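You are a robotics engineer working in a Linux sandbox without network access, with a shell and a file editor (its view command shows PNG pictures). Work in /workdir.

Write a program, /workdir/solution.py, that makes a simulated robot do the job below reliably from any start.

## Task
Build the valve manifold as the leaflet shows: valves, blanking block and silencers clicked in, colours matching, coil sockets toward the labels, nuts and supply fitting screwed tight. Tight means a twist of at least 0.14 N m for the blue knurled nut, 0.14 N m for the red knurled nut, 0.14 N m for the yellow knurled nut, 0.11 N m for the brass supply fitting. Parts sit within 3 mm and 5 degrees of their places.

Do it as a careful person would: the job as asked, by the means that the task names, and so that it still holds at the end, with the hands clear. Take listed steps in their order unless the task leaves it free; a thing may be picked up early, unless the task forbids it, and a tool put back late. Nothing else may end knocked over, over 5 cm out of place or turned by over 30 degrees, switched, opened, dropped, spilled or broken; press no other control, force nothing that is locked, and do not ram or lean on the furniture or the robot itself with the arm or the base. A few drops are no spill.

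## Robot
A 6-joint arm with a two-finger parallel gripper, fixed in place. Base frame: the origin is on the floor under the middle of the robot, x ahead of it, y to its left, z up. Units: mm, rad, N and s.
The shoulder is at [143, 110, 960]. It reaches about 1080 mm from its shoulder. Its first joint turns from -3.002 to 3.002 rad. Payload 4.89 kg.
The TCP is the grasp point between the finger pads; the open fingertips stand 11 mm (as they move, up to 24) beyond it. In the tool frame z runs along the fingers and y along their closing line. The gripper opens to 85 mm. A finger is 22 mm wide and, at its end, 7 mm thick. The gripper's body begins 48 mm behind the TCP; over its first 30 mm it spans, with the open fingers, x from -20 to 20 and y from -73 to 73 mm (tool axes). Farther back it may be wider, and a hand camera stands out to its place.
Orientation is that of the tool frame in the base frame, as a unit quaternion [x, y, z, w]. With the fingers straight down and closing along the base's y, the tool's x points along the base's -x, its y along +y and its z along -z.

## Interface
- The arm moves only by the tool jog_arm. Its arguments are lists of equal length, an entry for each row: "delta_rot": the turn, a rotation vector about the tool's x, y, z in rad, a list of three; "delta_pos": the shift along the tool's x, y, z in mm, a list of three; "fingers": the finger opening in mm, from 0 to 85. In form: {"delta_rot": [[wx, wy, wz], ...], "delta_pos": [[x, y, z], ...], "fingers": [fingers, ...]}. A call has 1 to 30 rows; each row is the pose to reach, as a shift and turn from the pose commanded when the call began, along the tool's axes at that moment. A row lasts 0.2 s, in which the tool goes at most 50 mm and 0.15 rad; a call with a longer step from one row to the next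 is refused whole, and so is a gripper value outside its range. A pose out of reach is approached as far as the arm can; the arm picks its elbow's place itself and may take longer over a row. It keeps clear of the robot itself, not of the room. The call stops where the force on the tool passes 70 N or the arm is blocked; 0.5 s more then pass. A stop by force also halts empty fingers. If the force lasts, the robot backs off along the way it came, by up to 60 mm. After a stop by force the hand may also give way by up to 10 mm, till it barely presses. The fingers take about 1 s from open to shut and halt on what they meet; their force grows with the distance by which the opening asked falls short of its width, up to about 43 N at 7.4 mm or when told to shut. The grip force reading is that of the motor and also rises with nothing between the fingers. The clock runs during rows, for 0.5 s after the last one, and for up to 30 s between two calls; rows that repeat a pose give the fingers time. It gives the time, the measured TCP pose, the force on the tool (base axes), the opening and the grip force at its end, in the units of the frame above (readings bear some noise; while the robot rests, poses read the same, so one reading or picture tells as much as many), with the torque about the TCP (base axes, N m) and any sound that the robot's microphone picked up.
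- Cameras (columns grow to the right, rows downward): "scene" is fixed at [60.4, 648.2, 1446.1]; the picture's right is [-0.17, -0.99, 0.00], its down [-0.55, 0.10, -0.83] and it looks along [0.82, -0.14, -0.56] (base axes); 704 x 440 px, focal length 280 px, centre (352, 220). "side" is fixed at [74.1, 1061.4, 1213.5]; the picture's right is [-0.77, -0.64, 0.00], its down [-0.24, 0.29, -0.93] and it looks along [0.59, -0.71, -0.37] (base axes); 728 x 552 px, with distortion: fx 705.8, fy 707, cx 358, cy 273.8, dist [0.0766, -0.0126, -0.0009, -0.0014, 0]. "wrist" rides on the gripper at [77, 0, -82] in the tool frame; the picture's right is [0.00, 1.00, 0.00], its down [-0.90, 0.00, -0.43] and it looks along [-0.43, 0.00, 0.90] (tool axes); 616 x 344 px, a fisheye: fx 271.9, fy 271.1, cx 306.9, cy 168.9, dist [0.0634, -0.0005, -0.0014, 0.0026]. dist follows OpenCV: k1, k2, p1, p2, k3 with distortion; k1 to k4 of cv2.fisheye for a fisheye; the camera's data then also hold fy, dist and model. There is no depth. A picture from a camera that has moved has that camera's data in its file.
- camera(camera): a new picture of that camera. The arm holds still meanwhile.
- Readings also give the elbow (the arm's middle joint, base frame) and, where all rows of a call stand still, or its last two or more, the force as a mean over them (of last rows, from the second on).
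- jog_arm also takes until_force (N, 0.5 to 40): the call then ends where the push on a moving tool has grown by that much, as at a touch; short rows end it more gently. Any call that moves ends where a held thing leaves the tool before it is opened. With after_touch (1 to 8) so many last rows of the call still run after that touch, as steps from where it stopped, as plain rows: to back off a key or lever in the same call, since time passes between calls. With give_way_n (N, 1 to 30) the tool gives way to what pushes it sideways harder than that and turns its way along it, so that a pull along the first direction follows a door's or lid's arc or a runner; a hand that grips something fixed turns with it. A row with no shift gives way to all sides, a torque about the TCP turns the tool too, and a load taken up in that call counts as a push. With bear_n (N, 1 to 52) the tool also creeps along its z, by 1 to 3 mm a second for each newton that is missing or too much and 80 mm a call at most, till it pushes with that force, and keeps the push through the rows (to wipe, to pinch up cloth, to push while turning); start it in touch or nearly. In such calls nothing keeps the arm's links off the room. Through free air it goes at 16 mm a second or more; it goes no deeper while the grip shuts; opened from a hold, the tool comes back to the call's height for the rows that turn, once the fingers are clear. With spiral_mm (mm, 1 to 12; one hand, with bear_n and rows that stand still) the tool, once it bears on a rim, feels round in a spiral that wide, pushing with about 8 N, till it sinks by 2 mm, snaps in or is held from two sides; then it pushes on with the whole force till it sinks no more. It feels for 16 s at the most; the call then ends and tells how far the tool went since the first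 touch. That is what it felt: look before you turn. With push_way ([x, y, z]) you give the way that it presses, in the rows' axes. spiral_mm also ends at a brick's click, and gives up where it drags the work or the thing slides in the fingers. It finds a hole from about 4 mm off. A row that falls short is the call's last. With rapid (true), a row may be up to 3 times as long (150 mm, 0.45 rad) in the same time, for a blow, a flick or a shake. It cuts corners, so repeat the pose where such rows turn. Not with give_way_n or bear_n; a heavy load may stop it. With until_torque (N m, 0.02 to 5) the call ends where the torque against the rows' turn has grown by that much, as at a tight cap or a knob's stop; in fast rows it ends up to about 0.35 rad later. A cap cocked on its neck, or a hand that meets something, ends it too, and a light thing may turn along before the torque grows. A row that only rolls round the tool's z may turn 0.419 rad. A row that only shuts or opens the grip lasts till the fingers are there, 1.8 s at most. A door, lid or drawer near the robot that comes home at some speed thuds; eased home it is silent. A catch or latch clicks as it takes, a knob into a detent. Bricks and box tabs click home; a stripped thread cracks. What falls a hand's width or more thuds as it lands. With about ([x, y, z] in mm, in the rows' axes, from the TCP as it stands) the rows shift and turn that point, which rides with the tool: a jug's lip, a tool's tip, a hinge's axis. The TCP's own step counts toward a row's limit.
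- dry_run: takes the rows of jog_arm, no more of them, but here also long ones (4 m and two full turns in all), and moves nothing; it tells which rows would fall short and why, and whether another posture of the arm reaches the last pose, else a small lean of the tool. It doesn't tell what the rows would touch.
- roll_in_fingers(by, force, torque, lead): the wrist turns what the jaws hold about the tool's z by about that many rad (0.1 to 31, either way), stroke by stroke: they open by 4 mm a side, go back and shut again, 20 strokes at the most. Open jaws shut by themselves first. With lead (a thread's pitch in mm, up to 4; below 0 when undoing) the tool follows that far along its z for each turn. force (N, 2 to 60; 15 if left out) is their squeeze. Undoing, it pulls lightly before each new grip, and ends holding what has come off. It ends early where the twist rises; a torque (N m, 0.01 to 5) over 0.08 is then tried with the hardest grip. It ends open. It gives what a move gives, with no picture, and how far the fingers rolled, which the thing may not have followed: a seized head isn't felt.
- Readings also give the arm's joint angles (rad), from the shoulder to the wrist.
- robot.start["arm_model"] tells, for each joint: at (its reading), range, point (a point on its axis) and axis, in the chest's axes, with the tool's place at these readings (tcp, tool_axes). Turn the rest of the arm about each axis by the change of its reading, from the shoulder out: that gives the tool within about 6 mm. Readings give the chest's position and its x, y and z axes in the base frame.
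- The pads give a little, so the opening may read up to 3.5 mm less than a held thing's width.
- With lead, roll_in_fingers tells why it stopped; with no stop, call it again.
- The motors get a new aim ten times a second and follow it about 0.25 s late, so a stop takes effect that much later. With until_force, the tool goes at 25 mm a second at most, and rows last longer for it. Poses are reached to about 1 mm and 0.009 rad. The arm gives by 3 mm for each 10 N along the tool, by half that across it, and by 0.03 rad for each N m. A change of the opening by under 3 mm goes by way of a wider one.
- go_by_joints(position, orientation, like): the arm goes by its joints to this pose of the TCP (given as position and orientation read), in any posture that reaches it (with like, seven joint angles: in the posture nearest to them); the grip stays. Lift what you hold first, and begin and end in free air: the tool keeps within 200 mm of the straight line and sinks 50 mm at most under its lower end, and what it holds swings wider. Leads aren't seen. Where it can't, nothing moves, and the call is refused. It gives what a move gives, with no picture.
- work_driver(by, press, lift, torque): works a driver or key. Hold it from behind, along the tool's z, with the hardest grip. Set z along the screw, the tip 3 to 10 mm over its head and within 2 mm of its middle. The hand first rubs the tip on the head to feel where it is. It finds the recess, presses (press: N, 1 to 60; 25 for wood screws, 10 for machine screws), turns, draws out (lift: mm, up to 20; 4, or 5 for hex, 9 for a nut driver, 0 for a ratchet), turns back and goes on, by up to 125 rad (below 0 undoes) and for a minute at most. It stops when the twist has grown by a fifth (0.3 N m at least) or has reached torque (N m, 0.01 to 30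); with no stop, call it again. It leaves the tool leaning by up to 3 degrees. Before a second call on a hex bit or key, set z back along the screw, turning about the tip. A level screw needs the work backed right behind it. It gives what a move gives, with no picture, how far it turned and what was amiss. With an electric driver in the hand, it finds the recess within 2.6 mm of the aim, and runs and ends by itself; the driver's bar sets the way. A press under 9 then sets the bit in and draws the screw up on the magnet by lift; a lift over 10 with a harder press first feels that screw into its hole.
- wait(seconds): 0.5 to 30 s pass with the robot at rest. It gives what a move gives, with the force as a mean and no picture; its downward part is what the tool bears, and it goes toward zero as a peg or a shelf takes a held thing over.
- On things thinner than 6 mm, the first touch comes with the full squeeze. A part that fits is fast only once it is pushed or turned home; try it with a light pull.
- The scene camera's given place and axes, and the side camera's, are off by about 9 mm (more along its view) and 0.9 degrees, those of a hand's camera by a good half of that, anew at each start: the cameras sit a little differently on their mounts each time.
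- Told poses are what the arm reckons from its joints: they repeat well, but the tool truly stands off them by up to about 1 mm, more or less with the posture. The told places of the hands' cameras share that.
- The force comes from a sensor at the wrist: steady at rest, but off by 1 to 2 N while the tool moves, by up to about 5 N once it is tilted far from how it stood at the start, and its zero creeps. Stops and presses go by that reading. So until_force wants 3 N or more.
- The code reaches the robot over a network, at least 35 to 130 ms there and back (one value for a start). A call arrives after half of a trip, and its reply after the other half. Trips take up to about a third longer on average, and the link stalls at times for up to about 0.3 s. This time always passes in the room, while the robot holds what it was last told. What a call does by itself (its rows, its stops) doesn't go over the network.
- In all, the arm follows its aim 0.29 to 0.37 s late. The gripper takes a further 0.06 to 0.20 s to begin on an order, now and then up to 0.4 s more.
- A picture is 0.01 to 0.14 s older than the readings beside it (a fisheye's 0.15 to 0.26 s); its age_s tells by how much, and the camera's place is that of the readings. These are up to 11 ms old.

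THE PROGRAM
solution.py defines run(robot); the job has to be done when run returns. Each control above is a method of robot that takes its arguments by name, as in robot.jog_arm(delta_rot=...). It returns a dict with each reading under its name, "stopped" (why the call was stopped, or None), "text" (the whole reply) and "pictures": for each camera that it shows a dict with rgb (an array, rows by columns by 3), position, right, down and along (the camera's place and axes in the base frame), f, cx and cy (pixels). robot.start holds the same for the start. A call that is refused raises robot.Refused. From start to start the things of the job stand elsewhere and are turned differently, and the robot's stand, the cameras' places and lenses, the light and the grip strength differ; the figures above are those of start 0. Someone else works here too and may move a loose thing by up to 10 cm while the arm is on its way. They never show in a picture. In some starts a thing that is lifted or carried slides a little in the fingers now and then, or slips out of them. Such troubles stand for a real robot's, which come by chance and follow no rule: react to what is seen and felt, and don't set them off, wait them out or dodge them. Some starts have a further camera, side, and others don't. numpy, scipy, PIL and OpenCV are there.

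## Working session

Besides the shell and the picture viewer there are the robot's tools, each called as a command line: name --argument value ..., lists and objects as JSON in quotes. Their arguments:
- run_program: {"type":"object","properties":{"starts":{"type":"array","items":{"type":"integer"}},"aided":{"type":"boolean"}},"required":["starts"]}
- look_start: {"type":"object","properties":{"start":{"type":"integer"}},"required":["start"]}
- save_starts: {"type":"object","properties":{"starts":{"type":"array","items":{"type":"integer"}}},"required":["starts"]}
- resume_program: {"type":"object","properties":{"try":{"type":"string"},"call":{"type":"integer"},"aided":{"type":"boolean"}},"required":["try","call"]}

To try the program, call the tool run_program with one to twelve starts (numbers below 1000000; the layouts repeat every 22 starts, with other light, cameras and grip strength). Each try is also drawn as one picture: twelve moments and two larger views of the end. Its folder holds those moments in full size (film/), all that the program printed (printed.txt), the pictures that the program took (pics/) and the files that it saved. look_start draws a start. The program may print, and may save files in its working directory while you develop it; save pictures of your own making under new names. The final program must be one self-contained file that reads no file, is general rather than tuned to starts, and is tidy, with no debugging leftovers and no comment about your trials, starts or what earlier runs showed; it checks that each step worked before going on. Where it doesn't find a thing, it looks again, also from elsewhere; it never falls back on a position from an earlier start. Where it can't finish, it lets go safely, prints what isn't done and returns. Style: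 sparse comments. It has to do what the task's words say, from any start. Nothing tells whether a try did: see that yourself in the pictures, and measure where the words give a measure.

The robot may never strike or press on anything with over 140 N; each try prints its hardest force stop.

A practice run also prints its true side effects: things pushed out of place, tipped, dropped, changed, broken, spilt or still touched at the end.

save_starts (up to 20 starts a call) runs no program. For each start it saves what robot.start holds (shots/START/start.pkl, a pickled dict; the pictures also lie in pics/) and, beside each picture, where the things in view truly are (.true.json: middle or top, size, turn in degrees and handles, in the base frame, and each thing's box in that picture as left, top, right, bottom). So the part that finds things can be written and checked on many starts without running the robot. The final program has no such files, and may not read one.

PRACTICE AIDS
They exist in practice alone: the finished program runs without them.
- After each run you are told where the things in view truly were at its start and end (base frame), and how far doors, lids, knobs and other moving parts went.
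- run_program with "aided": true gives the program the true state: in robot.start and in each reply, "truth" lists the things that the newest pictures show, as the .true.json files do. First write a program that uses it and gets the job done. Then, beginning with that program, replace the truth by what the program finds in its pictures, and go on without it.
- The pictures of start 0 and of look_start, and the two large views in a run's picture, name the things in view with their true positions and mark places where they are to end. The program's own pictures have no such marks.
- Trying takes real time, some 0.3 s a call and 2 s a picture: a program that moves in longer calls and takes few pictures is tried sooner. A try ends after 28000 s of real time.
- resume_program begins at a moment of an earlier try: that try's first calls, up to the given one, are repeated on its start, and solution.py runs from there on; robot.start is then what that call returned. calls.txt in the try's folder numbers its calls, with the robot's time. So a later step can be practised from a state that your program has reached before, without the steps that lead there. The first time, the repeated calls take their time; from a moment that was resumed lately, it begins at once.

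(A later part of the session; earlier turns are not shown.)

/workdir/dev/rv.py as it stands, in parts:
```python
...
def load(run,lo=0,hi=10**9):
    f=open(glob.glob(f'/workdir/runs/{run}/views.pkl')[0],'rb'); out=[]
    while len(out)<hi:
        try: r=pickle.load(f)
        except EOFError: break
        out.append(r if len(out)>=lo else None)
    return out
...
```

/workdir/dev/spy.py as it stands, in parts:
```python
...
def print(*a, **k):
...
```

run_program --starts '[26,115,50,48,55,63]' --aided true

```text
start 26: the program ran to its end; ended at 1454 s after 405 calls; force stops 0; side effects: none; picture: runs/036_start26/film.png
truly, at the start (base frame, mm): black solenoid coil middle [963.0, 244.0, 754.0], turned -20.0 degrees; black solenoid coil middle [722.0, 144.0, 754.0], turned -143.0 degrees; black solenoid coil middle [781.0, -67.0, 758.0], turned -37.0 degrees; blue air valve middle [651.0, 250.0, 772.0], turned -41.0 degrees; blue knurled nut middle [652.0, 112.0, 746.0], turned -160.0 degrees; red air valve middle [743.0, 360.0, 772.0], turned 21.0 degrees; red knurled nut middle [613.0, -48.0, 746.0], turned 113.0 degrees; yellow air valve middle [648.0, 478.0, 772.0], turned -98.0 degrees; yellow knurled nut middle [750.0, 268.0, 746.0], turned 89.0 degrees; grey blanking block middle [673.0, 374.0, 749.0], turned -142.0 degrees; bronze silencer middle [1003.0, -65.0, 761.0], turned 62.0 degrees; bronze silencer middle [958.0, -85.0, 761.0], turned 128.0 degrees; brass supply fitting middle [636.0, 58.0, 754.0], turned 3.0 degrees; white fitting block middle [705.0, -5.0, 749.0], turned -90.0 degrees; cream coil tray middle [827.0, -80.0, 745.0], turned -95.0 degrees
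truly, at the end (base frame, mm): black solenoid coil middle [852.0, 307.0, 816.0], turned -91.0 degrees; black solenoid coil middle [852.0, 259.0, 816.0], turned -91.0 degrees; black solenoid coil middle [852.0, 211.0, 816.0], turned -91.0 degrees; blue air valve middle [845.0, 307.0, 808.0], turned -91.0 degrees; blue knurled nut middle [857.0, 307.0, 836.0], turned -172.0 degrees; red air valve middle [845.0, 259.0, 808.0], turned -91.0 degrees; red knurled nut middle [857.0, 259.0, 836.0], turned 112.0 degrees; yellow air valve middle [845.0, 211.0, 808.0], turned -91.0 degrees; yellow knurled nut middle [857.0, 211.0, 836.0], turned 52.0 degrees; grey blanking block middle [845.0, 163.0, 785.0], turned -90.0 degrees; bronze silencer middle [825.0, 113.0, 785.0], turned 79.0 degrees; bronze silencer middle [865.0, 113.0, 785.0], turned 136.0 degrees; brass supply fitting middle [845.0, 359.0, 783.0], turned 22.0 degrees; leaflet middle [1098.0, 225.0, 873.0], turned -89.0 degrees; white fitting block middle [705.0, -5.0, 749.0], turned -90.0 degrees; cream coil tray middle [827.0, -80.0, 745.0], turned -95.0 degrees
v71 The manifold is built.

start 115: the program ran to its end; ended at 1479 s after 406 calls; force stops 0; side effects: none; picture: runs/036_start115/film.png
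truly, at the start (base frame, mm): black solenoid coil middle [483.0, 12.0, 754.0], turned -153.0 degrees; black solenoid coil middle [660.0, 89.0, 758.0], turned -99.0 degrees; black solenoid coil middle [659.0, -84.0, 754.0], turned 4.0 degrees; blue air valve middle [511.0, 445.0, 772.0], turned 147.0 degrees; blue knurled nut middle [508.0, 286.0, 746.0], turned 68.0 degrees; red air valve middle [592.0, 663.0, 772.0], turned 12.0 degrees; red knurled nut middle [682.0, -7.0, 750.0], turned -105.0 degrees; yellow air valve middle [607.0, 318.0, 772.0], turned -29.0 degrees; yellow knurled nut middle [779.0, 75.0, 746.0], turned -138.0 degrees; grey blanking block middle [545.0, 352.0, 749.0], turned 178.0 degrees; bronze silencer middle [784.0, 212.0, 761.0], turned -86.0 degrees; bronze silencer middle [738.0, -37.0, 765.0], turned -70.0 degrees; brass supply fitting middle [487.0, 215.0, 754.0], turned 103.0 degrees; white fitting block middle [555.0, 95.0, 749.0], turned -90.0 degrees
truly, at the end (base frame, mm): black solenoid coil middle [702.0, 311.0, 816.0], turned -91.0 degrees; black solenoid coil middle [702.0, 406.0, 816.0], turned -90.0 degrees; black solenoid coil middle [702.0, 359.0, 816.0], turned -91.0 degrees; blue air valve middle [695.0, 407.0, 808.0], turned -91.0 degrees; blue knurled nut middle [707.0, 407.0, 836.0], turned 44.0 degrees; red air valve middle [695.0, 359.0, 808.0], turned -91.0 degrees; red knurled nut middle [707.0, 359.0, 836.0], turned -75.0 degrees; yellow air valve middle [695.0, 311.0, 808.0], turned -91.0 degrees; yellow knurled nut middle [707.0, 311.0, 836.0], turned -128.0 degrees; grey blanking block middle [695.0, 263.0, 785.0], turned -90.0 degrees; bronze silencer middle [715.0, 213.0, 785.0], turned -86.0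 degrees; bronze silencer middle [675.0, 213.0, 785.0], turned -56.0 degrees; brass supply fitting middle [695.0, 459.0, 783.0], turned 130.0 degrees; cream coil tray middle [690.0, 45.0, 745.0], turned -90.0 degrees; leaflet middle [946.0, 435.0, 873.0], turned -91.0 degrees; white fitting block middle [555.0, 95.0, 749.0], turned -90.0 degrees
v67 The manifold is built.

start 50: the program ran to its end; ended at 1653 s after 458 calls; force stops 0; side effects: none; picture: runs/036_start50/film.png
truly, at the start (base frame, mm): black solenoid coil middle [592.0, 3.0, 754.0], turned -37.0 degrees; black solenoid coil middle [733.0, 144.0, 758.0], turned 99.0 degrees; black solenoid coil middle [804.0, 113.0, 757.0], turned -3.0 degrees; blue air valve middle [876.0, 547.0, 772.0], turned -166.0 degrees; blue knurled nut middle [623.0, -70.0, 746.0], turned -162.0 degrees; red air valve middle [811.0, 727.0, 772.0], turned -90.0 degrees; red knurled nut middle [880.0, 254.0, 746.0], turned 1.0 degrees; yellow air valve middle [878.0, 463.0, 772.0], turned 151.0 degrees; yellow knurled nut middle [690.0, 193.0, 746.0], turned 158.0 degrees; grey blanking block middle [658.0, 420.0, 749.0], turned 68.0 degrees; bronze silencer middle [723.0, 7.0, 765.0], turned -12.0 degrees; bronze silencer middle [814.0, -83.0, 765.0], turned 147.0 degrees; brass supply fitting middle [675.0, 363.0, 754.0], turned -163.0 degrees
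truly, at the end (base frame, mm): black solenoid coil middle [802.0, 261.0, 816.0], turned -91.0 degrees; black solenoid coil middle [802.0, 309.0, 816.0], turned -91.0 degrees; black solenoid coil middle [802.0, 357.0, 816.0], turned -92.0 degrees; blue air valve middle [795.0, 357.0, 808.0], turned -91.0 degrees; blue knurled nut middle [807.0, 357.0, 836.0], turned -112.0 degrees; red air valve middle [795.0, 309.0, 808.0], turned -91.0 degrees; red knurled nut middle [807.0, 309.0, 836.0], turned -3.0 degrees; yellow air valve middle [795.0, 261.0, 808.0], turned -91.0 degrees; yellow knurled nut middle [807.0, 261.0, 836.0], turned 132.0 degrees; grey blanking block middle [795.0, 213.0, 785.0], turned -90.0 degrees; bronze silencer middle [815.0, 163.0, 785.0], turned -5.0 degrees; bronze silencer middle [775.0, 163.0, 785.0], turned 159.0 degrees; brass supply fitting middle [795.0, 409.0, 783.0], turned -176.0 degrees; leaflet middle [1073.0, 268.0, 873.0], turned -100.0 degrees; cream coil tray middle [785.0, -7.0, 745.0], turned -89.0 degrees; white fitting block middle [655.0, 45.0, 749.0], turned -90.0 degrees
v84 The manifold is built.

start 48: the program ran to its end; ended at 1508 s after 397 calls; force stops 0; side effects: none; picture: runs/036_start48/film.png
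truly, at the start (base frame, mm): black solenoid coil middle [963.0, 244.0, 754.0], turned -20.0 degrees; black solenoid coil middle [722.0, 144.0, 754.0], turned -143.0 degrees; black solenoid coil middle [781.0, -67.0, 758.0], turned -37.0 degrees; blue air valve middle [651.0, 250.0, 772.0], turned -41.0 degrees; blue knurled nut middle [652.0, 112.0, 746.0], turned -160.0 degrees; red air valve middle [743.0, 360.0, 772.0], turned 21.0 degrees; red knurled nut middle [613.0, -48.0, 746.0], turned 113.0 degrees; yellow air valve middle [648.0, 478.0, 772.0], turned -98.0 degrees; yellow knurled nut middle [750.0, 268.0, 746.0], turned 89.0 degrees; grey blanking block middle [673.0, 374.0, 749.0], turned -142.0 degrees; bronze silencer middle [1003.0, -65.0, 761.0], turned 62.0 degrees; bronze silencer middle [958.0, -85.0, 761.0], turned 128.0 degrees; brass supply fitting middle [636.0, 58.0, 754.0], turned 3.0 degrees; white fitting block middle [705.0, -5.0, 749.0], turned -90.0 degrees; cream coil tray middle [827.0, -80.0, 745.0], turned -95.0 degrees
truly, at the end (base frame, mm): black solenoid coil middle [852.0, 307.0, 816.0], turned -91.0 degrees; black solenoid coil middle [852.0, 211.0, 816.0], turned -91.0 degrees; black solenoid coil middle [852.0, 259.0, 816.0], turned -91.0 degrees; blue air valve middle [845.0, 307.0, 808.0], turned -91.0 degrees; blue knurled nut middle [857.0, 307.0, 836.0], turned -168.0 degrees; red air valve middle [845.0, 259.0, 808.0], turned -91.0 degrees; red knurled nut middle [857.0, 259.0, 836.0], turned 110.0 degrees; yellow air valve middle [845.0, 211.0, 808.0], turned -91.0 degrees; yellow knurled nut middle [857.0, 211.0, 836.0], turned 52.0 degrees; grey blanking block middle [845.0, 163.0, 785.0], turned -89.0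 degrees; bronze silencer middle [825.0, 113.0, 785.0], turned 78.0 degrees; bronze silencer middle [865.0, 113.0, 785.0], turned 137.0 degrees; brass supply fitting middle [845.0, 359.0, 783.0], turned 32.0 degrees; leaflet middle [1098.0, 225.0, 873.0], turned -89.0 degrees; white fitting block middle [705.0, -5.0, 749.0], turned -90.0 degrees; cream coil tray middle [827.0, -80.0, 745.0], turned -95.0 degrees
v70 The manifold is built.

start 55: the program ran to its end; ended at 1775 s after 492 calls; force stops 0; side effects: none; picture: runs/036_start55/film.png
truly, at the start (base frame, mm): black solenoid coil middle [364.0, -799.0, 758.0], turned 133.0 degrees; black solenoid coil middle [191.0, -981.0, 754.0], turned -76.0 degrees; black solenoid coil middle [152.0, -925.0, 754.0], turned -128.0 degrees; blue air valve middle [328.0, -561.0, 772.0], turned -44.0 degrees; blue knurled nut middle [293.0, -454.0, 746.0], turned 158.0 degrees; red air valve middle [599.0, -594.0, 752.0], turned -59.0 degrees; red knurled nut middle [319.0, -669.0, 752.0], turned -83.0 degrees; yellow air valve middle [441.0, -433.0, 772.0], turned -16.0 degrees; yellow knurled nut middle [371.0, -875.0, 746.0], turned 23.0 degrees; grey blanking block middle [741.0, -553.0, 749.0], turned 140.0 degrees; bronze silencer middle [364.0, -471.0, 761.0], turned 22.0 degrees; bronze silencer middle [48.0, -739.0, 761.0], turned 151.0 degrees; brass supply fitting middle [391.0, -394.0, 754.0], turned 56.0 degrees; white fitting block middle [177.0, -679.0, 749.0], turned -135.0 degrees
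truly, at the end (base frame, mm): black solenoid coil middle [502.0, -562.0, 816.0], turned -136.0 degrees; black solenoid coil middle [468.0, -596.0, 816.0], turned -136.0 degrees; black solenoid coil middle [433.0, -630.0, 816.0], turned -137.0 degrees; blue air valve middle [497.0, -557.0, 808.0], turned -136.0 degrees; blue knurled nut middle [505.0, -566.0, 836.0], turned 163.0 degrees; red air valve middle [463.0, -591.0, 808.0], turned -136.0 degrees; red knurled nut middle [471.0, -600.0, 836.0], turned -135.0 degrees; yellow air valve middle [429.0, -625.0, 808.0], turned -136.0 degrees; yellow knurled nut middle [437.0, -634.0, 836.0], turned 72.0 degrees; grey blanking block middle [395.0, -659.0, 785.0], turned -135.0 degrees; bronze silencer middle [374.0, -708.0, 785.0], turned 21.0 degrees; bronze silencer middle [345.0, -680.0, 785.0], turned 179.0 degrees; brass supply fitting middle [533.0, -520.0, 783.0], turned 69.0 degrees; leaflet middle [565.0, -854.0, 873.0], turned -138.0 degrees; cream coil tray middle [270.0, -819.0, 745.0], turned -136.0 degrees; white fitting block middle [177.0, -679.0, 749.0], turned -135.0 degrees
v86 The manifold is built.

start 63: the program ran to its end; ended at 1625 s after 452 calls; force stops 0; side effects: none; picture: runs/036_start63/film.png
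truly, at the start (base frame, mm): black solenoid coil middle [303.0, -494.0, 754.0], turned -120.0 degrees; black solenoid coil middle [485.0, -210.0, 754.0], turned -74.0 degrees; black solenoid coil middle [301.0, -401.0, 754.0], turned -133.0 degrees; blue air valve middle [857.0, 104.0, 772.0], turned 68.0 degrees; blue knurled nut middle [439.0, -673.0, 746.0], turned -46.0 degrees; red air valve middle [1020.0, -8.0, 772.0], turned -94.0 degrees; red knurled nut middle [770.0, -291.0, 750.0], turned 160.0 degrees; yellow air valve middle [547.0, -177.0, 772.0], turned -145.0 degrees; yellow knurled nut middle [614.0, -214.0, 746.0], turned -65.0 degrees; grey blanking block middle [831.0, -268.0, 749.0], turned -137.0 degrees; bronze silencer middle [579.0, -254.0, 761.0], turned 171.0 degrees; bronze silencer middle [653.0, -190.0, 761.0], turned -158.0 degrees; brass supply fitting middle [399.0, -274.0, 754.0], turned 126.0 degrees; white weighing cup middle [756.0, 460.0, 930.0], turned -45.0 degrees
truly, at the end (base frame, mm): black solenoid coil middle [681.0, -311.0, 816.0], turned -136.0 degrees; black solenoid coil middle [749.0, -244.0, 816.0], turned -136.0 degrees; black solenoid coil middle [715.0, -277.0, 816.0], turned -136.0 degrees; blue air valve middle [744.0, -239.0, 808.0], turned -136.0 degrees; blue knurled nut middle [752.0, -247.0, 836.0], turned -39.0 degrees; red air valve middle [710.0, -273.0, 808.0], turned -136.0 degrees; red knurled nut middle [718.0, -281.0, 836.0], turned -138.0 degrees; yellow air valve middle [676.0, -307.0, 808.0], turned -136.0 degrees; yellow knurled nut middle [685.0, -315.0, 836.0], turned -113.0 degrees; grey blanking block middle [642.0, -341.0, 785.0], turned -135.0 degrees; bronze silencer middle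 [621.0, -390.0, 785.0], turned 168.0 degrees; bronze silencer middle [593.0, -362.0, 785.0], turned -173.0 degrees; brass supply fitting middle [781.0, -202.0, 783.0], turned 155.0 degrees; leaflet middle [918.0, -450.0, 873.0], turned -123.0 degrees; cream coil tray middle [485.0, -491.0, 745.0], turned -135.0 degrees; white fitting block middle [424.0, -360.0, 749.0], turned -135.0 degrees
v26 Trying again: the part slipped out of the fingers.
v53 Trying again: the coil for the red valve is not where it was.
v82 The manifold is built.
```

```bash
cd /workdir; ls runs/036_start63; grep -h -v "^   held" runs/036_start63/log.txt | cut -c1-170 | head -150
```

```text
calls.txt
film
film.png
log.txt
pics
printed.txt
solution.py
views.pkl
missing [] cpu 25.7
[v14 t78] supply fitting: [ 397.9 -273.4  756. ] yaw 0.0 tilt 0.0 TRUE-est [ 1.1 -0.6 -0.5] yaw 126.0 tilt 0 cpu 2.8
   fit ('tilt 0', ([-0.,  0., 38.]), 22.0, 36.0, ([ 780., -202.,  768.]), 'tilt 0', []) cpu 0.8
   hover 0.45 0.51 0.2
   took [ 397.9 -273.5  756. ] yaw 0.0 tilt 0.0 TRUE-est [ 1.1 -0.5 -0.5] yaw 126.0 tilt 0 22.1
   press 5 [-0.6 -0.3  0.3] [] True
   roll 18.326 None [ 779.  -202.4  805. ] None
   roll 6.667 the twist at the wrist rose to the torque asked for [ 779.8 -201.9  804.8] None
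   guide supply fitting 1 [0.55 0.54 0.46]
[v18 t239] blue valve: [856.5 103.9 753. ] yaw 68.6 tilt 0.0 TRUE-est [ 0.5  0.1 -0. ] yaw 68.0 tilt 0 cpu 6.0
   fit ('tilt 0', ([-0., -0., 32.]), 24.0, 38.0, ([ 743., -238.,  776.]), 'tilt 0', []) cpu 4.2
   hover 0.65 0.67 1.1
   took [856.1 103.8 753. ] yaw 68.6 tilt 0.0 TRUE-est [ 0.9  0.2 -0. ] yaw 68.0 tilt 0 24.0
   press 5 [-0.5  0.   6.1] ['snap'] True
   guide blue valve 1 [0.34 0.54 0.  ]
[v22 t298] red valve: [1019.6   -7.8  753. ] yaw -93.4 tilt 0.0 TRUE-est [ 0.4 -0.2 -0. ] yaw -94.0 tilt 0 cpu 4.6
   fit None cpu 4.1
   move ('tilt 15', ([-0., -5., 33.]), 24.0, 38.0, ([ 681., -102.,  740.]), 'tilt 15', []) cpu 0.2
   hover 0.61 0.62 0.4
   took [1019.7   -8.   753. ] yaw -93.7 tilt 0.0 TRUE-est [ 0.3 -0.  -0. ] yaw -94.0 tilt 0 24.0
[v25 t339] red valve: [ 682.2 -101.8  753. ] yaw -119.8 tilt 0.0 TRUE-est [ 0.8 -0.2 -0. ] yaw -120.0 tilt 0 cpu 5.3
   fit ('tilt 0', ([ -0., -14.,  32.]), 24.0, 38.0, ([ 709., -272.,  776.]), 'tilt 0', []) cpu 0.3
   hover 0.62 0.68 0.5
   took [ 682.1 -102.   753. ] yaw -120.0 tilt 0.0 TRUE-est [ 0.9 -0.  -0. ] yaw -120.0 tilt 0 24.0
Trying again: the part slipped out of the fingers.
[v28 t373] red valve: [664.6 -90.3 753. ] yaw -119.3 tilt 0.0 TRUE-est [ 0.4  0.3 -0. ] yaw -120.0 tilt 0 cpu 4.5
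   fit ('tilt 0', ([ -0., -20.,  32.]), 24.0, 38.0, ([ 709., -272.,  776.]), 'tilt 0', []) cpu 0.3
   hover 0.61 0.65 0.1
   took [664.6 -90.4 753. ] yaw -119.4 tilt 0.0 TRUE-est [ 0.4  0.4 -0. ] yaw -120.0 tilt 0 24.0
   press 5 [-0.  -0.6  0.3] ['snap'] True
   guide red valve 1 [1.06 0.51 0.08]
[v32 t412] yellow valve: [ 546.  -176.5  753. ] yaw -145.0 tilt 0.0 TRUE-est [ 1.  -0.5 -0. ] yaw -145.0 tilt 0 cpu 4.5
   fit ('tilt 0', ([ -0., -14.,  32.]), 24.0, 38.0, ([ 675., -306.,  776.]), 'tilt 0', []) cpu 3.7
   hover 0.62 0.68 1.1
   took [ 546.  -176.6  753. ] yaw -145.1 tilt 0.0 TRUE-est [ 1.  -0.4 -0. ] yaw -145.0 tilt 0 24.0
   press 5 [ 0.  -0.1  3.3] [] True
   spiral [-1.5  0.2  0.6] ['snap']  it sank and  [0.9, 1.1, 1.2] 24.0
   press 6 [-1.5  0.2  0.6] ['snap'] True
   guide yellow valve 1 [0.51 0.56 0.01]
[v36 t466] blanking block: [ 830.1 -268.2  749. ] yaw -136.7 tilt 0.0 TRUE-est [ 0.9  0.2 -0. ] yaw -137.0 tilt 0 cpu 5.9
   fit ('tilt 0', ([ -0., -14.,  31.]), 24.0, 38.0, ([ 641., -340.,  776.]), 'tilt 0', []) cpu 0.9
   hover 0.62 0.44 0.3
   took [ 830.1 -268.4  749. ] yaw -136.7 tilt 0.0 TRUE-est [ 0.9  0.4 -0. ] yaw -137.0 tilt 0 24.0
   press 5 [-0.2 -0.4  0.3] ['snap'] True
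   guide blanking block 1 [0.4  0.4  0.06]
[v40 t508] rear silencer: [ 577.8 -253.7  768.8] yaw 168.1 tilt 0.0 TRUE-est [ 1.2 -0.3 -0. ] yaw 171.0 tilt 0 cpu 2.9
   fit ('tilt 0', ([ 0., -0., 48.]), 15.0, 29.0, ([ 620., -390.,  764.]), 'tilt 0', []) cpu 1.1
   hover 0.52 0.93 0.2
   took [ 577.9 -253.8  768.8] yaw 168.1 tilt 0.0 TRUE-est [ 1.1 -0.2 -0. ] yaw 171.0 tilt 0 14.7
   press 5 [-0.4 -0.3 -0.3] ['snap'] True
   guide rear silencer 1 [0.52 0.47 0.79]
[v44 t551] front silencer: [ 651.8 -189.4  768.8] yaw -179.6 tilt 0.0 TRUE-est [ 1.2 -0.6 -0. ] yaw -158.0 tilt 0 cpu 3.5
   fit ('tilt 0', ([ 0., -0., 48.]), 15.0, 29.0, ([ 592., -362.,  764.]), 'tilt 0', []) cpu 0.2
   hover 0.52 0.87 0.5
   took [ 651.9 -189.4  768.8] yaw -179.6 tilt 0.0 TRUE-est [ 1.1 -0.6 -0. ] yaw -158.0 tilt 0 14.7
   press 5 [-0.2 -0.3  0.1] ['snap'] True
   guide front silencer 1 [0.42 0.52 0.8 ]
[v48 t589] coil for the blue valve: [ 488.4 -208.2  754.1] yaw -73.7 tilt 0.0 TRUE-est [ 1.4 -0.4 -0.1] yaw -74.0 tilt 0 cpu 4.8
   fit ('tilt 0', ([-0., -0., 34.]), 24.0, 38.0, ([ 752., -247.,  802.]), 'tilt 0', []) cpu 1.0
   hover 0.62 0.83 0.5
   took [ 488.5 -208.1  754.1] yaw -74.1 tilt 0.0 TRUE-est [ 1.3 -0.6 -0.1] yaw -74.0 tilt 0 24.0
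   press 5 [ 0.6 -0.3  0. ] [] True
   guide coil for the blue valve 1 [0.14 0.54 0.67]
[v52 t639] coil for the red valve: [ 303.4 -404.6  754.1] yaw -133.9 tilt 0.0 TRUE-est [ 1.2  0.1 -0.1] yaw -133.0 tilt 0 cpu 4.5
   fit ('tilt 0', ([-0., -0., 34.]), 24.0, 38.0, ([ 718., -281.,  802.]), 'tilt 0', []) cpu 0.3
   hover 0.09 -1.00 0.4
Trying again: the coil for the red valve is not where it was.
[v57 t678] coil for the red valve: [ 256.5 -451.4  754.1] yaw -124.6 tilt 0.0 TRUE-est [ 1.6 -0.5 -0.1] yaw -125.0 tilt 0 cpu 9.2
   fit ('tilt 0', ([-0., -0., 34.]), 24.0, 38.0, ([ 718., -281.,  802.]), 'tilt 0', []) cpu 0.3
   hover 0.65 0.88 0.4
   took [ 256.7 -451.4  754.1] yaw -124.9 tilt 0.0 TRUE-est [ 1.4 -0.5 -0.1] yaw -125.0 tilt 0 24.0
   press 5 [-0.1  0.2  0.2] [] True
   guide coil for the red valve 1 [-0.8   0.62  0.7 ]
[v61 t728] coil for the yellow valve: [ 306.  -495.6  754.1] yaw -119.7 tilt 0.0 TRUE-est [ 1.3 -0.9 -0.1] yaw -120.0 tilt 0 cpu 4.5
   fit ('tilt 0', ([-0., -0., 34.]), 24.0, 38.0, ([ 684., -315.,  802.]), 'tilt 0', []) cpu 0.3
   hover 0.63 0.89 0.8
   took [ 306.  -496.   754.1] yaw -119.5 tilt 0.0 TRUE-est [ 1.3 -0.4 -0.1] yaw -120.0 tilt 0 24.0
   press 5 [ 0.2 -0.2  0.2] [] True
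   guide coil for the yellow valve 1 [-0.1   0.56  0.66]
[v65 t774] blue nut: [ 438.1 -672.9  748.2] yaw 141.9 tilt 0.0 TRUE-est [ 0.9 -0.1 -0.1] yaw -46.0 tilt 0 cpu 2.9
   fit ('tilt 0', ([ 0., -0., 29.]), 22.0, 36.0, ([ 752., -247.,  830.]), 'tilt 0', []) cpu 0.7
   hover 0.74 0.86 0.0
   took [ 438.1 -672.9  748.2] yaw 141.9 tilt 0.0 TRUE-est [ 0.9 -0.1 -0.1] yaw -46.0 tilt 0 21.8
   press 5 [-0.3 -0.2  0.9] [] True
   roll 2.618 it has come off its thread and is still held [ 751.4 -247.   864. ] pop
   roll 18.85 None [ 750.6 -247.2  862.1] None
   roll 7.121 it has come off its thread and is still held [ 750.7 -247.3  859. ] snap
   roll 9.39 the twist at the wrist rose to the torque asked for [ 750.3 -247.4  858.2] None
   home blue nut -0.2 []
   guide blue nut 1 [-1.06  0.65  0.58]
[v70 t1027] red nut: [ 769.5 -291.4  750.9] yaw 44.1 tilt 43.4 TRUE-est [ 1.6 -0.6  0.7] yaw 160.0 tilt 47 cpu 12.4
   fit None cpu 0.0
   move ('tilt 28', ([ 0.,  5., 28.]), 22.0, 36.0, ([ 653., -130.,  740.]), 'tilt 15', []) cpu 1.2
   hover 0.65 0.72 0.4
   took [ 769.7 -291.5  750.9] yaw 44.1 tilt 43.4 TRUE-est [ 1.4 -0.6  0.7] yaw 160.0 tilt 47 21.1
[v73 t1078] red nut: [ 652.9 -130.4  748.2] yaw 163.8 tilt 0.0 TRUE-est [ 1.1 -0.6 -0.1] yaw -104.0 tilt 0 cpu 3.1
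   fit ('tilt 0', ([ 0., -0., 29.]), 22.0, 36.0, ([ 718., -281.,  830.]), 'tilt 0', []) cpu 0.2
   hover 0.79 0.79 0.1
   took [ 652.9 -130.5  748.2] yaw 163.8 tilt 0.0 TRUE-est [ 1.1 -0.5 -0.1] yaw -104.0 tilt 0 21.1
   press 5 [-0.3 -0.5 -0. ] [] True
   roll 18.151 None [ 716.6 -281.1  861.6] pop
   roll 15.708 None [ 717.1 -281.3  859.4] snap
   roll 3.142 it has come off its thread and is still held [ 716.3 -281.7  859.7] pop
   roll 0.681 the twist at the wrist rose to the torque asked for [ 715.9 -281.4  859.4] snap
   home red nut -0.2 []
   guide red nut 1 [-0.95  0.63  0.59]
[v77 t1312] yellow nut: [ 612.5 -214.   748.2] yaw -117.4 tilt 0.0 TRUE-est [ 1.5  0.  -0.1] yaw -65.0 tilt 0 cpu 2.8
   fit ('tilt 0', ([-0., -0., 29.]), 22.0, 36.0, ([ 684., -315.,  830.]), 'tilt 0', []) cpu 0.7
   hover 0.70 0.78 0.2
   took [ 612.6 -214.1  748.2] yaw -117.4 tilt 0.0 TRUE-est [ 1.4  0.1 -0.1] yaw -65.0 tilt 0 21.8
   press 5 [-0.1  0.   0.6] ['pop'] True
   roll 18.151 None [ 683.6 -315.5  862.2] None
   roll 9.425 it has come off its thread and is still held [ 683.3 -314.5  859.9] None
   roll 10.263 it has come off its thread and is still held [ 682.9 -315.1  858.8] None
   roll 0.0 it has come off its thread and is still held [ 684.1 -314.9  860.1] None
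   roll 0.017 the twist at the wrist rose to the torque asked for [ 684.  -315.5  859.1] snap
   home yellow nut -0.3 []
   guide yellow nut 1 [-0.43  0.8   0.57]
   home blue valve -0.3 []
   home red valve -0.3 []
   home yellow valve -0.2 []
   home blanking block -0.2 []
   home rear silencer -0.2 []
   home front silencer -0.4 []
   guide supply fitting 3 [0.73 0.67 0.3 ]
   guide blue valve 3 [1.04 0.69 0.05]
   guide red valve 3 [1.22 0.68 0.09]
   guide yellow valve 3 [0.87 0.69 0.  ]
   guide blanking block 3 [ 0.32  0.68 -0.03]
   guide rear silencer 3 [0.16 0.58 0.68]
   guide front silencer 3 [-0.08  0.62  0.7 ]
   guide coil for the blue valve 3 [0.63 0.59 0.52]
   guide coil for the red valve 3 [0.66 0.61 0.47]
   guide coil for the yellow valve 3 [0.46 0.61 0.52]
   guide blue nut 3 [0.16 0.7  0.74]
   guide red nut 3 [-0.03  0.72  0.67]
   guide yellow nut 3 [-0.47  0.81  0.66]
The manifold is built.
```

View /workdir/runs/036_start63/film.png

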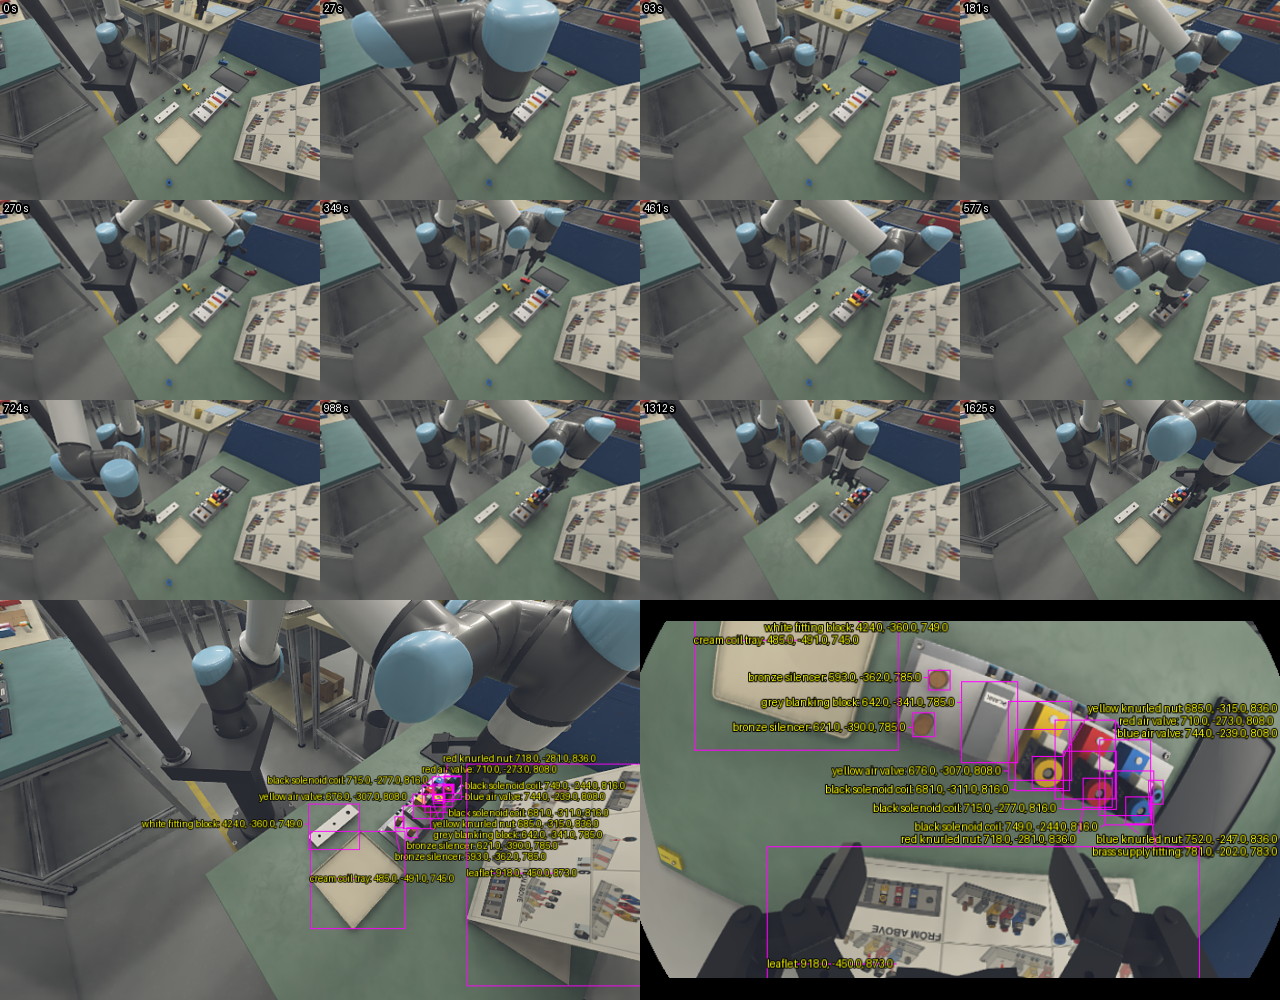

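```bash
cd /workdir; export OMP_NUM_THREADS=1 OPENBLAS_NUM_THREADS=1; cat > dev/t45.py <<'E'
# end errors against truth, from the last views of spy runs
import pickle,glob,sys,numpy as np
for run in sorted(sum([glob.glob(f'/workdir/runs/{p}*') for p in sys.argv[1:]],[])):
    try: f=open(run+'/views.pkl','rb')
    except OSError: continue
    last=[]
    while True:
        try: r=pickle.load(f)
        except EOFError: break
        r.pop('pic'); last=(last+[r])[-2:]
    r=last[0]; B=r['bench']; yaw=np.degrees(np.arctan2(B[1,0],B[0,0]))
    if not r['truth']: continue
    out={}
    for t in r['truth']:
        for k in ('solenoid','air valve','blanking'):
            if k in t['name']: out.setdefault(k,[]).append((round((t['yaw']-yaw+180)%360-180),t['tilt']))
    print(run.split('/')[-1],out)
print([t for t in r['truth'] if 'nut' in t['name']][0])
E
python3 dev/t45.py 031 032 033 036; grep -l crack runs/03*/log.txt; grep -h "roll" runs/036*/log.txt | awk '{print $NF}' | sort | uniq -c
```

```text
031_start12 {'solenoid': [(-1, 0), (-1, 0), (-1, 0)], 'air valve': [(-1, 0), (-1, 0), (-1, 0)], 'blanking': [(0, 0)]}
031_start14 {'solenoid': [(0, 0), (-1, 0), (-1, 0)], 'air valve': [(-1, 0), (-1, 0), (-1, 0)], 'blanking': [(0, 0)]}
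031_start18 {'solenoid': [(-2, 0), (0, 0), (1, 0)], 'air valve': [(-1, 0), (1, 0), (0, 0)], 'blanking': [(0, 0)]}
031_start21 {'solenoid': [(0, 0), (-2, 0), (-2, 0)], 'air valve': [(-1, 0), (0, 0), (-1, 0)], 'blanking': [(0, 0)]}
031_start8 {'solenoid': [(1, 0), (-1, 0), (-1, 0)], 'air valve': [(0, 0), (1, 0), (-1, 0)], 'blanking': [(0, 0)]}
031_start9 {'solenoid': [(-1, 0), (1, 0), (-2, 0)], 'air valve': [(1, 0), (-1, 0), (0, 0)], 'blanking': [(0, 0)]}
032_start17 {'solenoid': [(0, 0), (-1, 0), (0, 0)], 'air valve': [(1, 0), (-1, 0), (-1, 0)], 'blanking': [(0, 0)]}
032_start18 {'solenoid': [(0, 0), (-1, 0), (-1, 0)], 'air valve': [(0, 0), (-1, 0), (-1, 0)], 'blanking': [(0, 0)]}
032_start20 {'solenoid': [(-1, 0), (-1, 0), (-2, 0)], 'air valve': [(-1, 0), (-1, 0), (-1, 0)], 'blanking': [(0, 0)]}
032_start21 {'solenoid': [(-2, 0), (0, 0), (-1, 1)], 'air valve': [(1, 0), (-1, 0), (0, 1)], 'blanking': [(0, 0)]}
033_start21 {'solenoid': [(-1, 0), (3, 0), (-2, 0)], 'air valve': [(1, 0), (-1, 0), (-1, 0)], 'blanking': [(0, 0)]}
033_start24 {'solenoid': [(2, 0), (0, 0), (-2, 0)], 'air valve': [(-1, 0), (1, 0), (0, 0)], 'blanking': [(0, 0)]}
033_start25 {'solenoid': [(-1, 0), (-1, 0), (-1, 0)], 'air valve': [(0, 0), (-1, 0), (0, 0)], 'blanking': [(0, 0)]}
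033_start26 {'solenoid': [(0, 0), (0, 0), (0, 0)], 'air valve': [(0, 0), (0, 0), (-1, 0)], 'blanking': [(0, 0)]}
033_start28 {'solenoid': [(0, 0), (-6, 0), (-1, 0)], 'air valve': [(-1, 0), (-1, 0), (-1, 0)], 'blanking': [(0, 0)]}
033_start33 {'solenoid': [(0, 0), (-1, 0), (0, 0)], 'air valve': [(-1, 0), (1, 0), (-1, 0)], 'blanking': [(0, 0)]}
036_start115 {'solenoid': [(-1, 0), (0, 0), (-1, 0)], 'air valve': [(-1, 0), (-1, 0), (-1, 0)], 'blanking': [(0, 0)]}
036_start26 {'solenoid': [(-1, 0), (-1, 0), (-1, 0)], 'air valve': [(-1, 0), (-1, 0), (-1, 0)], 'blanking': [(0, 0)]}
036_start48 {'solenoid': [(-1, 0), (-1, 0), (-1, 0)], 'air valve': [(-1, 0), (-1, 0), (-1, 0)], 'blanking': [(1, 0)]}
036_start50 {'solenoid': [(-1, 0), (-1, 0), (-2, 0)], 'air valve': [(-1, 0), (-1, 0), (-1, 0)], 'blanking': [(0, 0)]}
036_start55 {'solenoid': [(-1, 0), (-1, 0), (-2, 0)], 'air valve': [(-1, 0), (-1, 0), (-1, 0)], 'blanking': [(0, 0)]}
036_start63 {'solenoid': [(-1, 0), (-1, 0), (-1, 0)], 'air valve': [(-1, 0), (-1, 0), (-1, 0)], 'blanking': [(0, 0)]}
{'name': 'blue knurled nut', 'centre': [752.0, -247.0, 836.0], 'size': [22.0, 22.0, 12.0], 'yaw': -39.0, 'tilt': 0, 'foot_top_z': [830.0, 842.0]}
     44 None
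     18 pop
     22 snap
```

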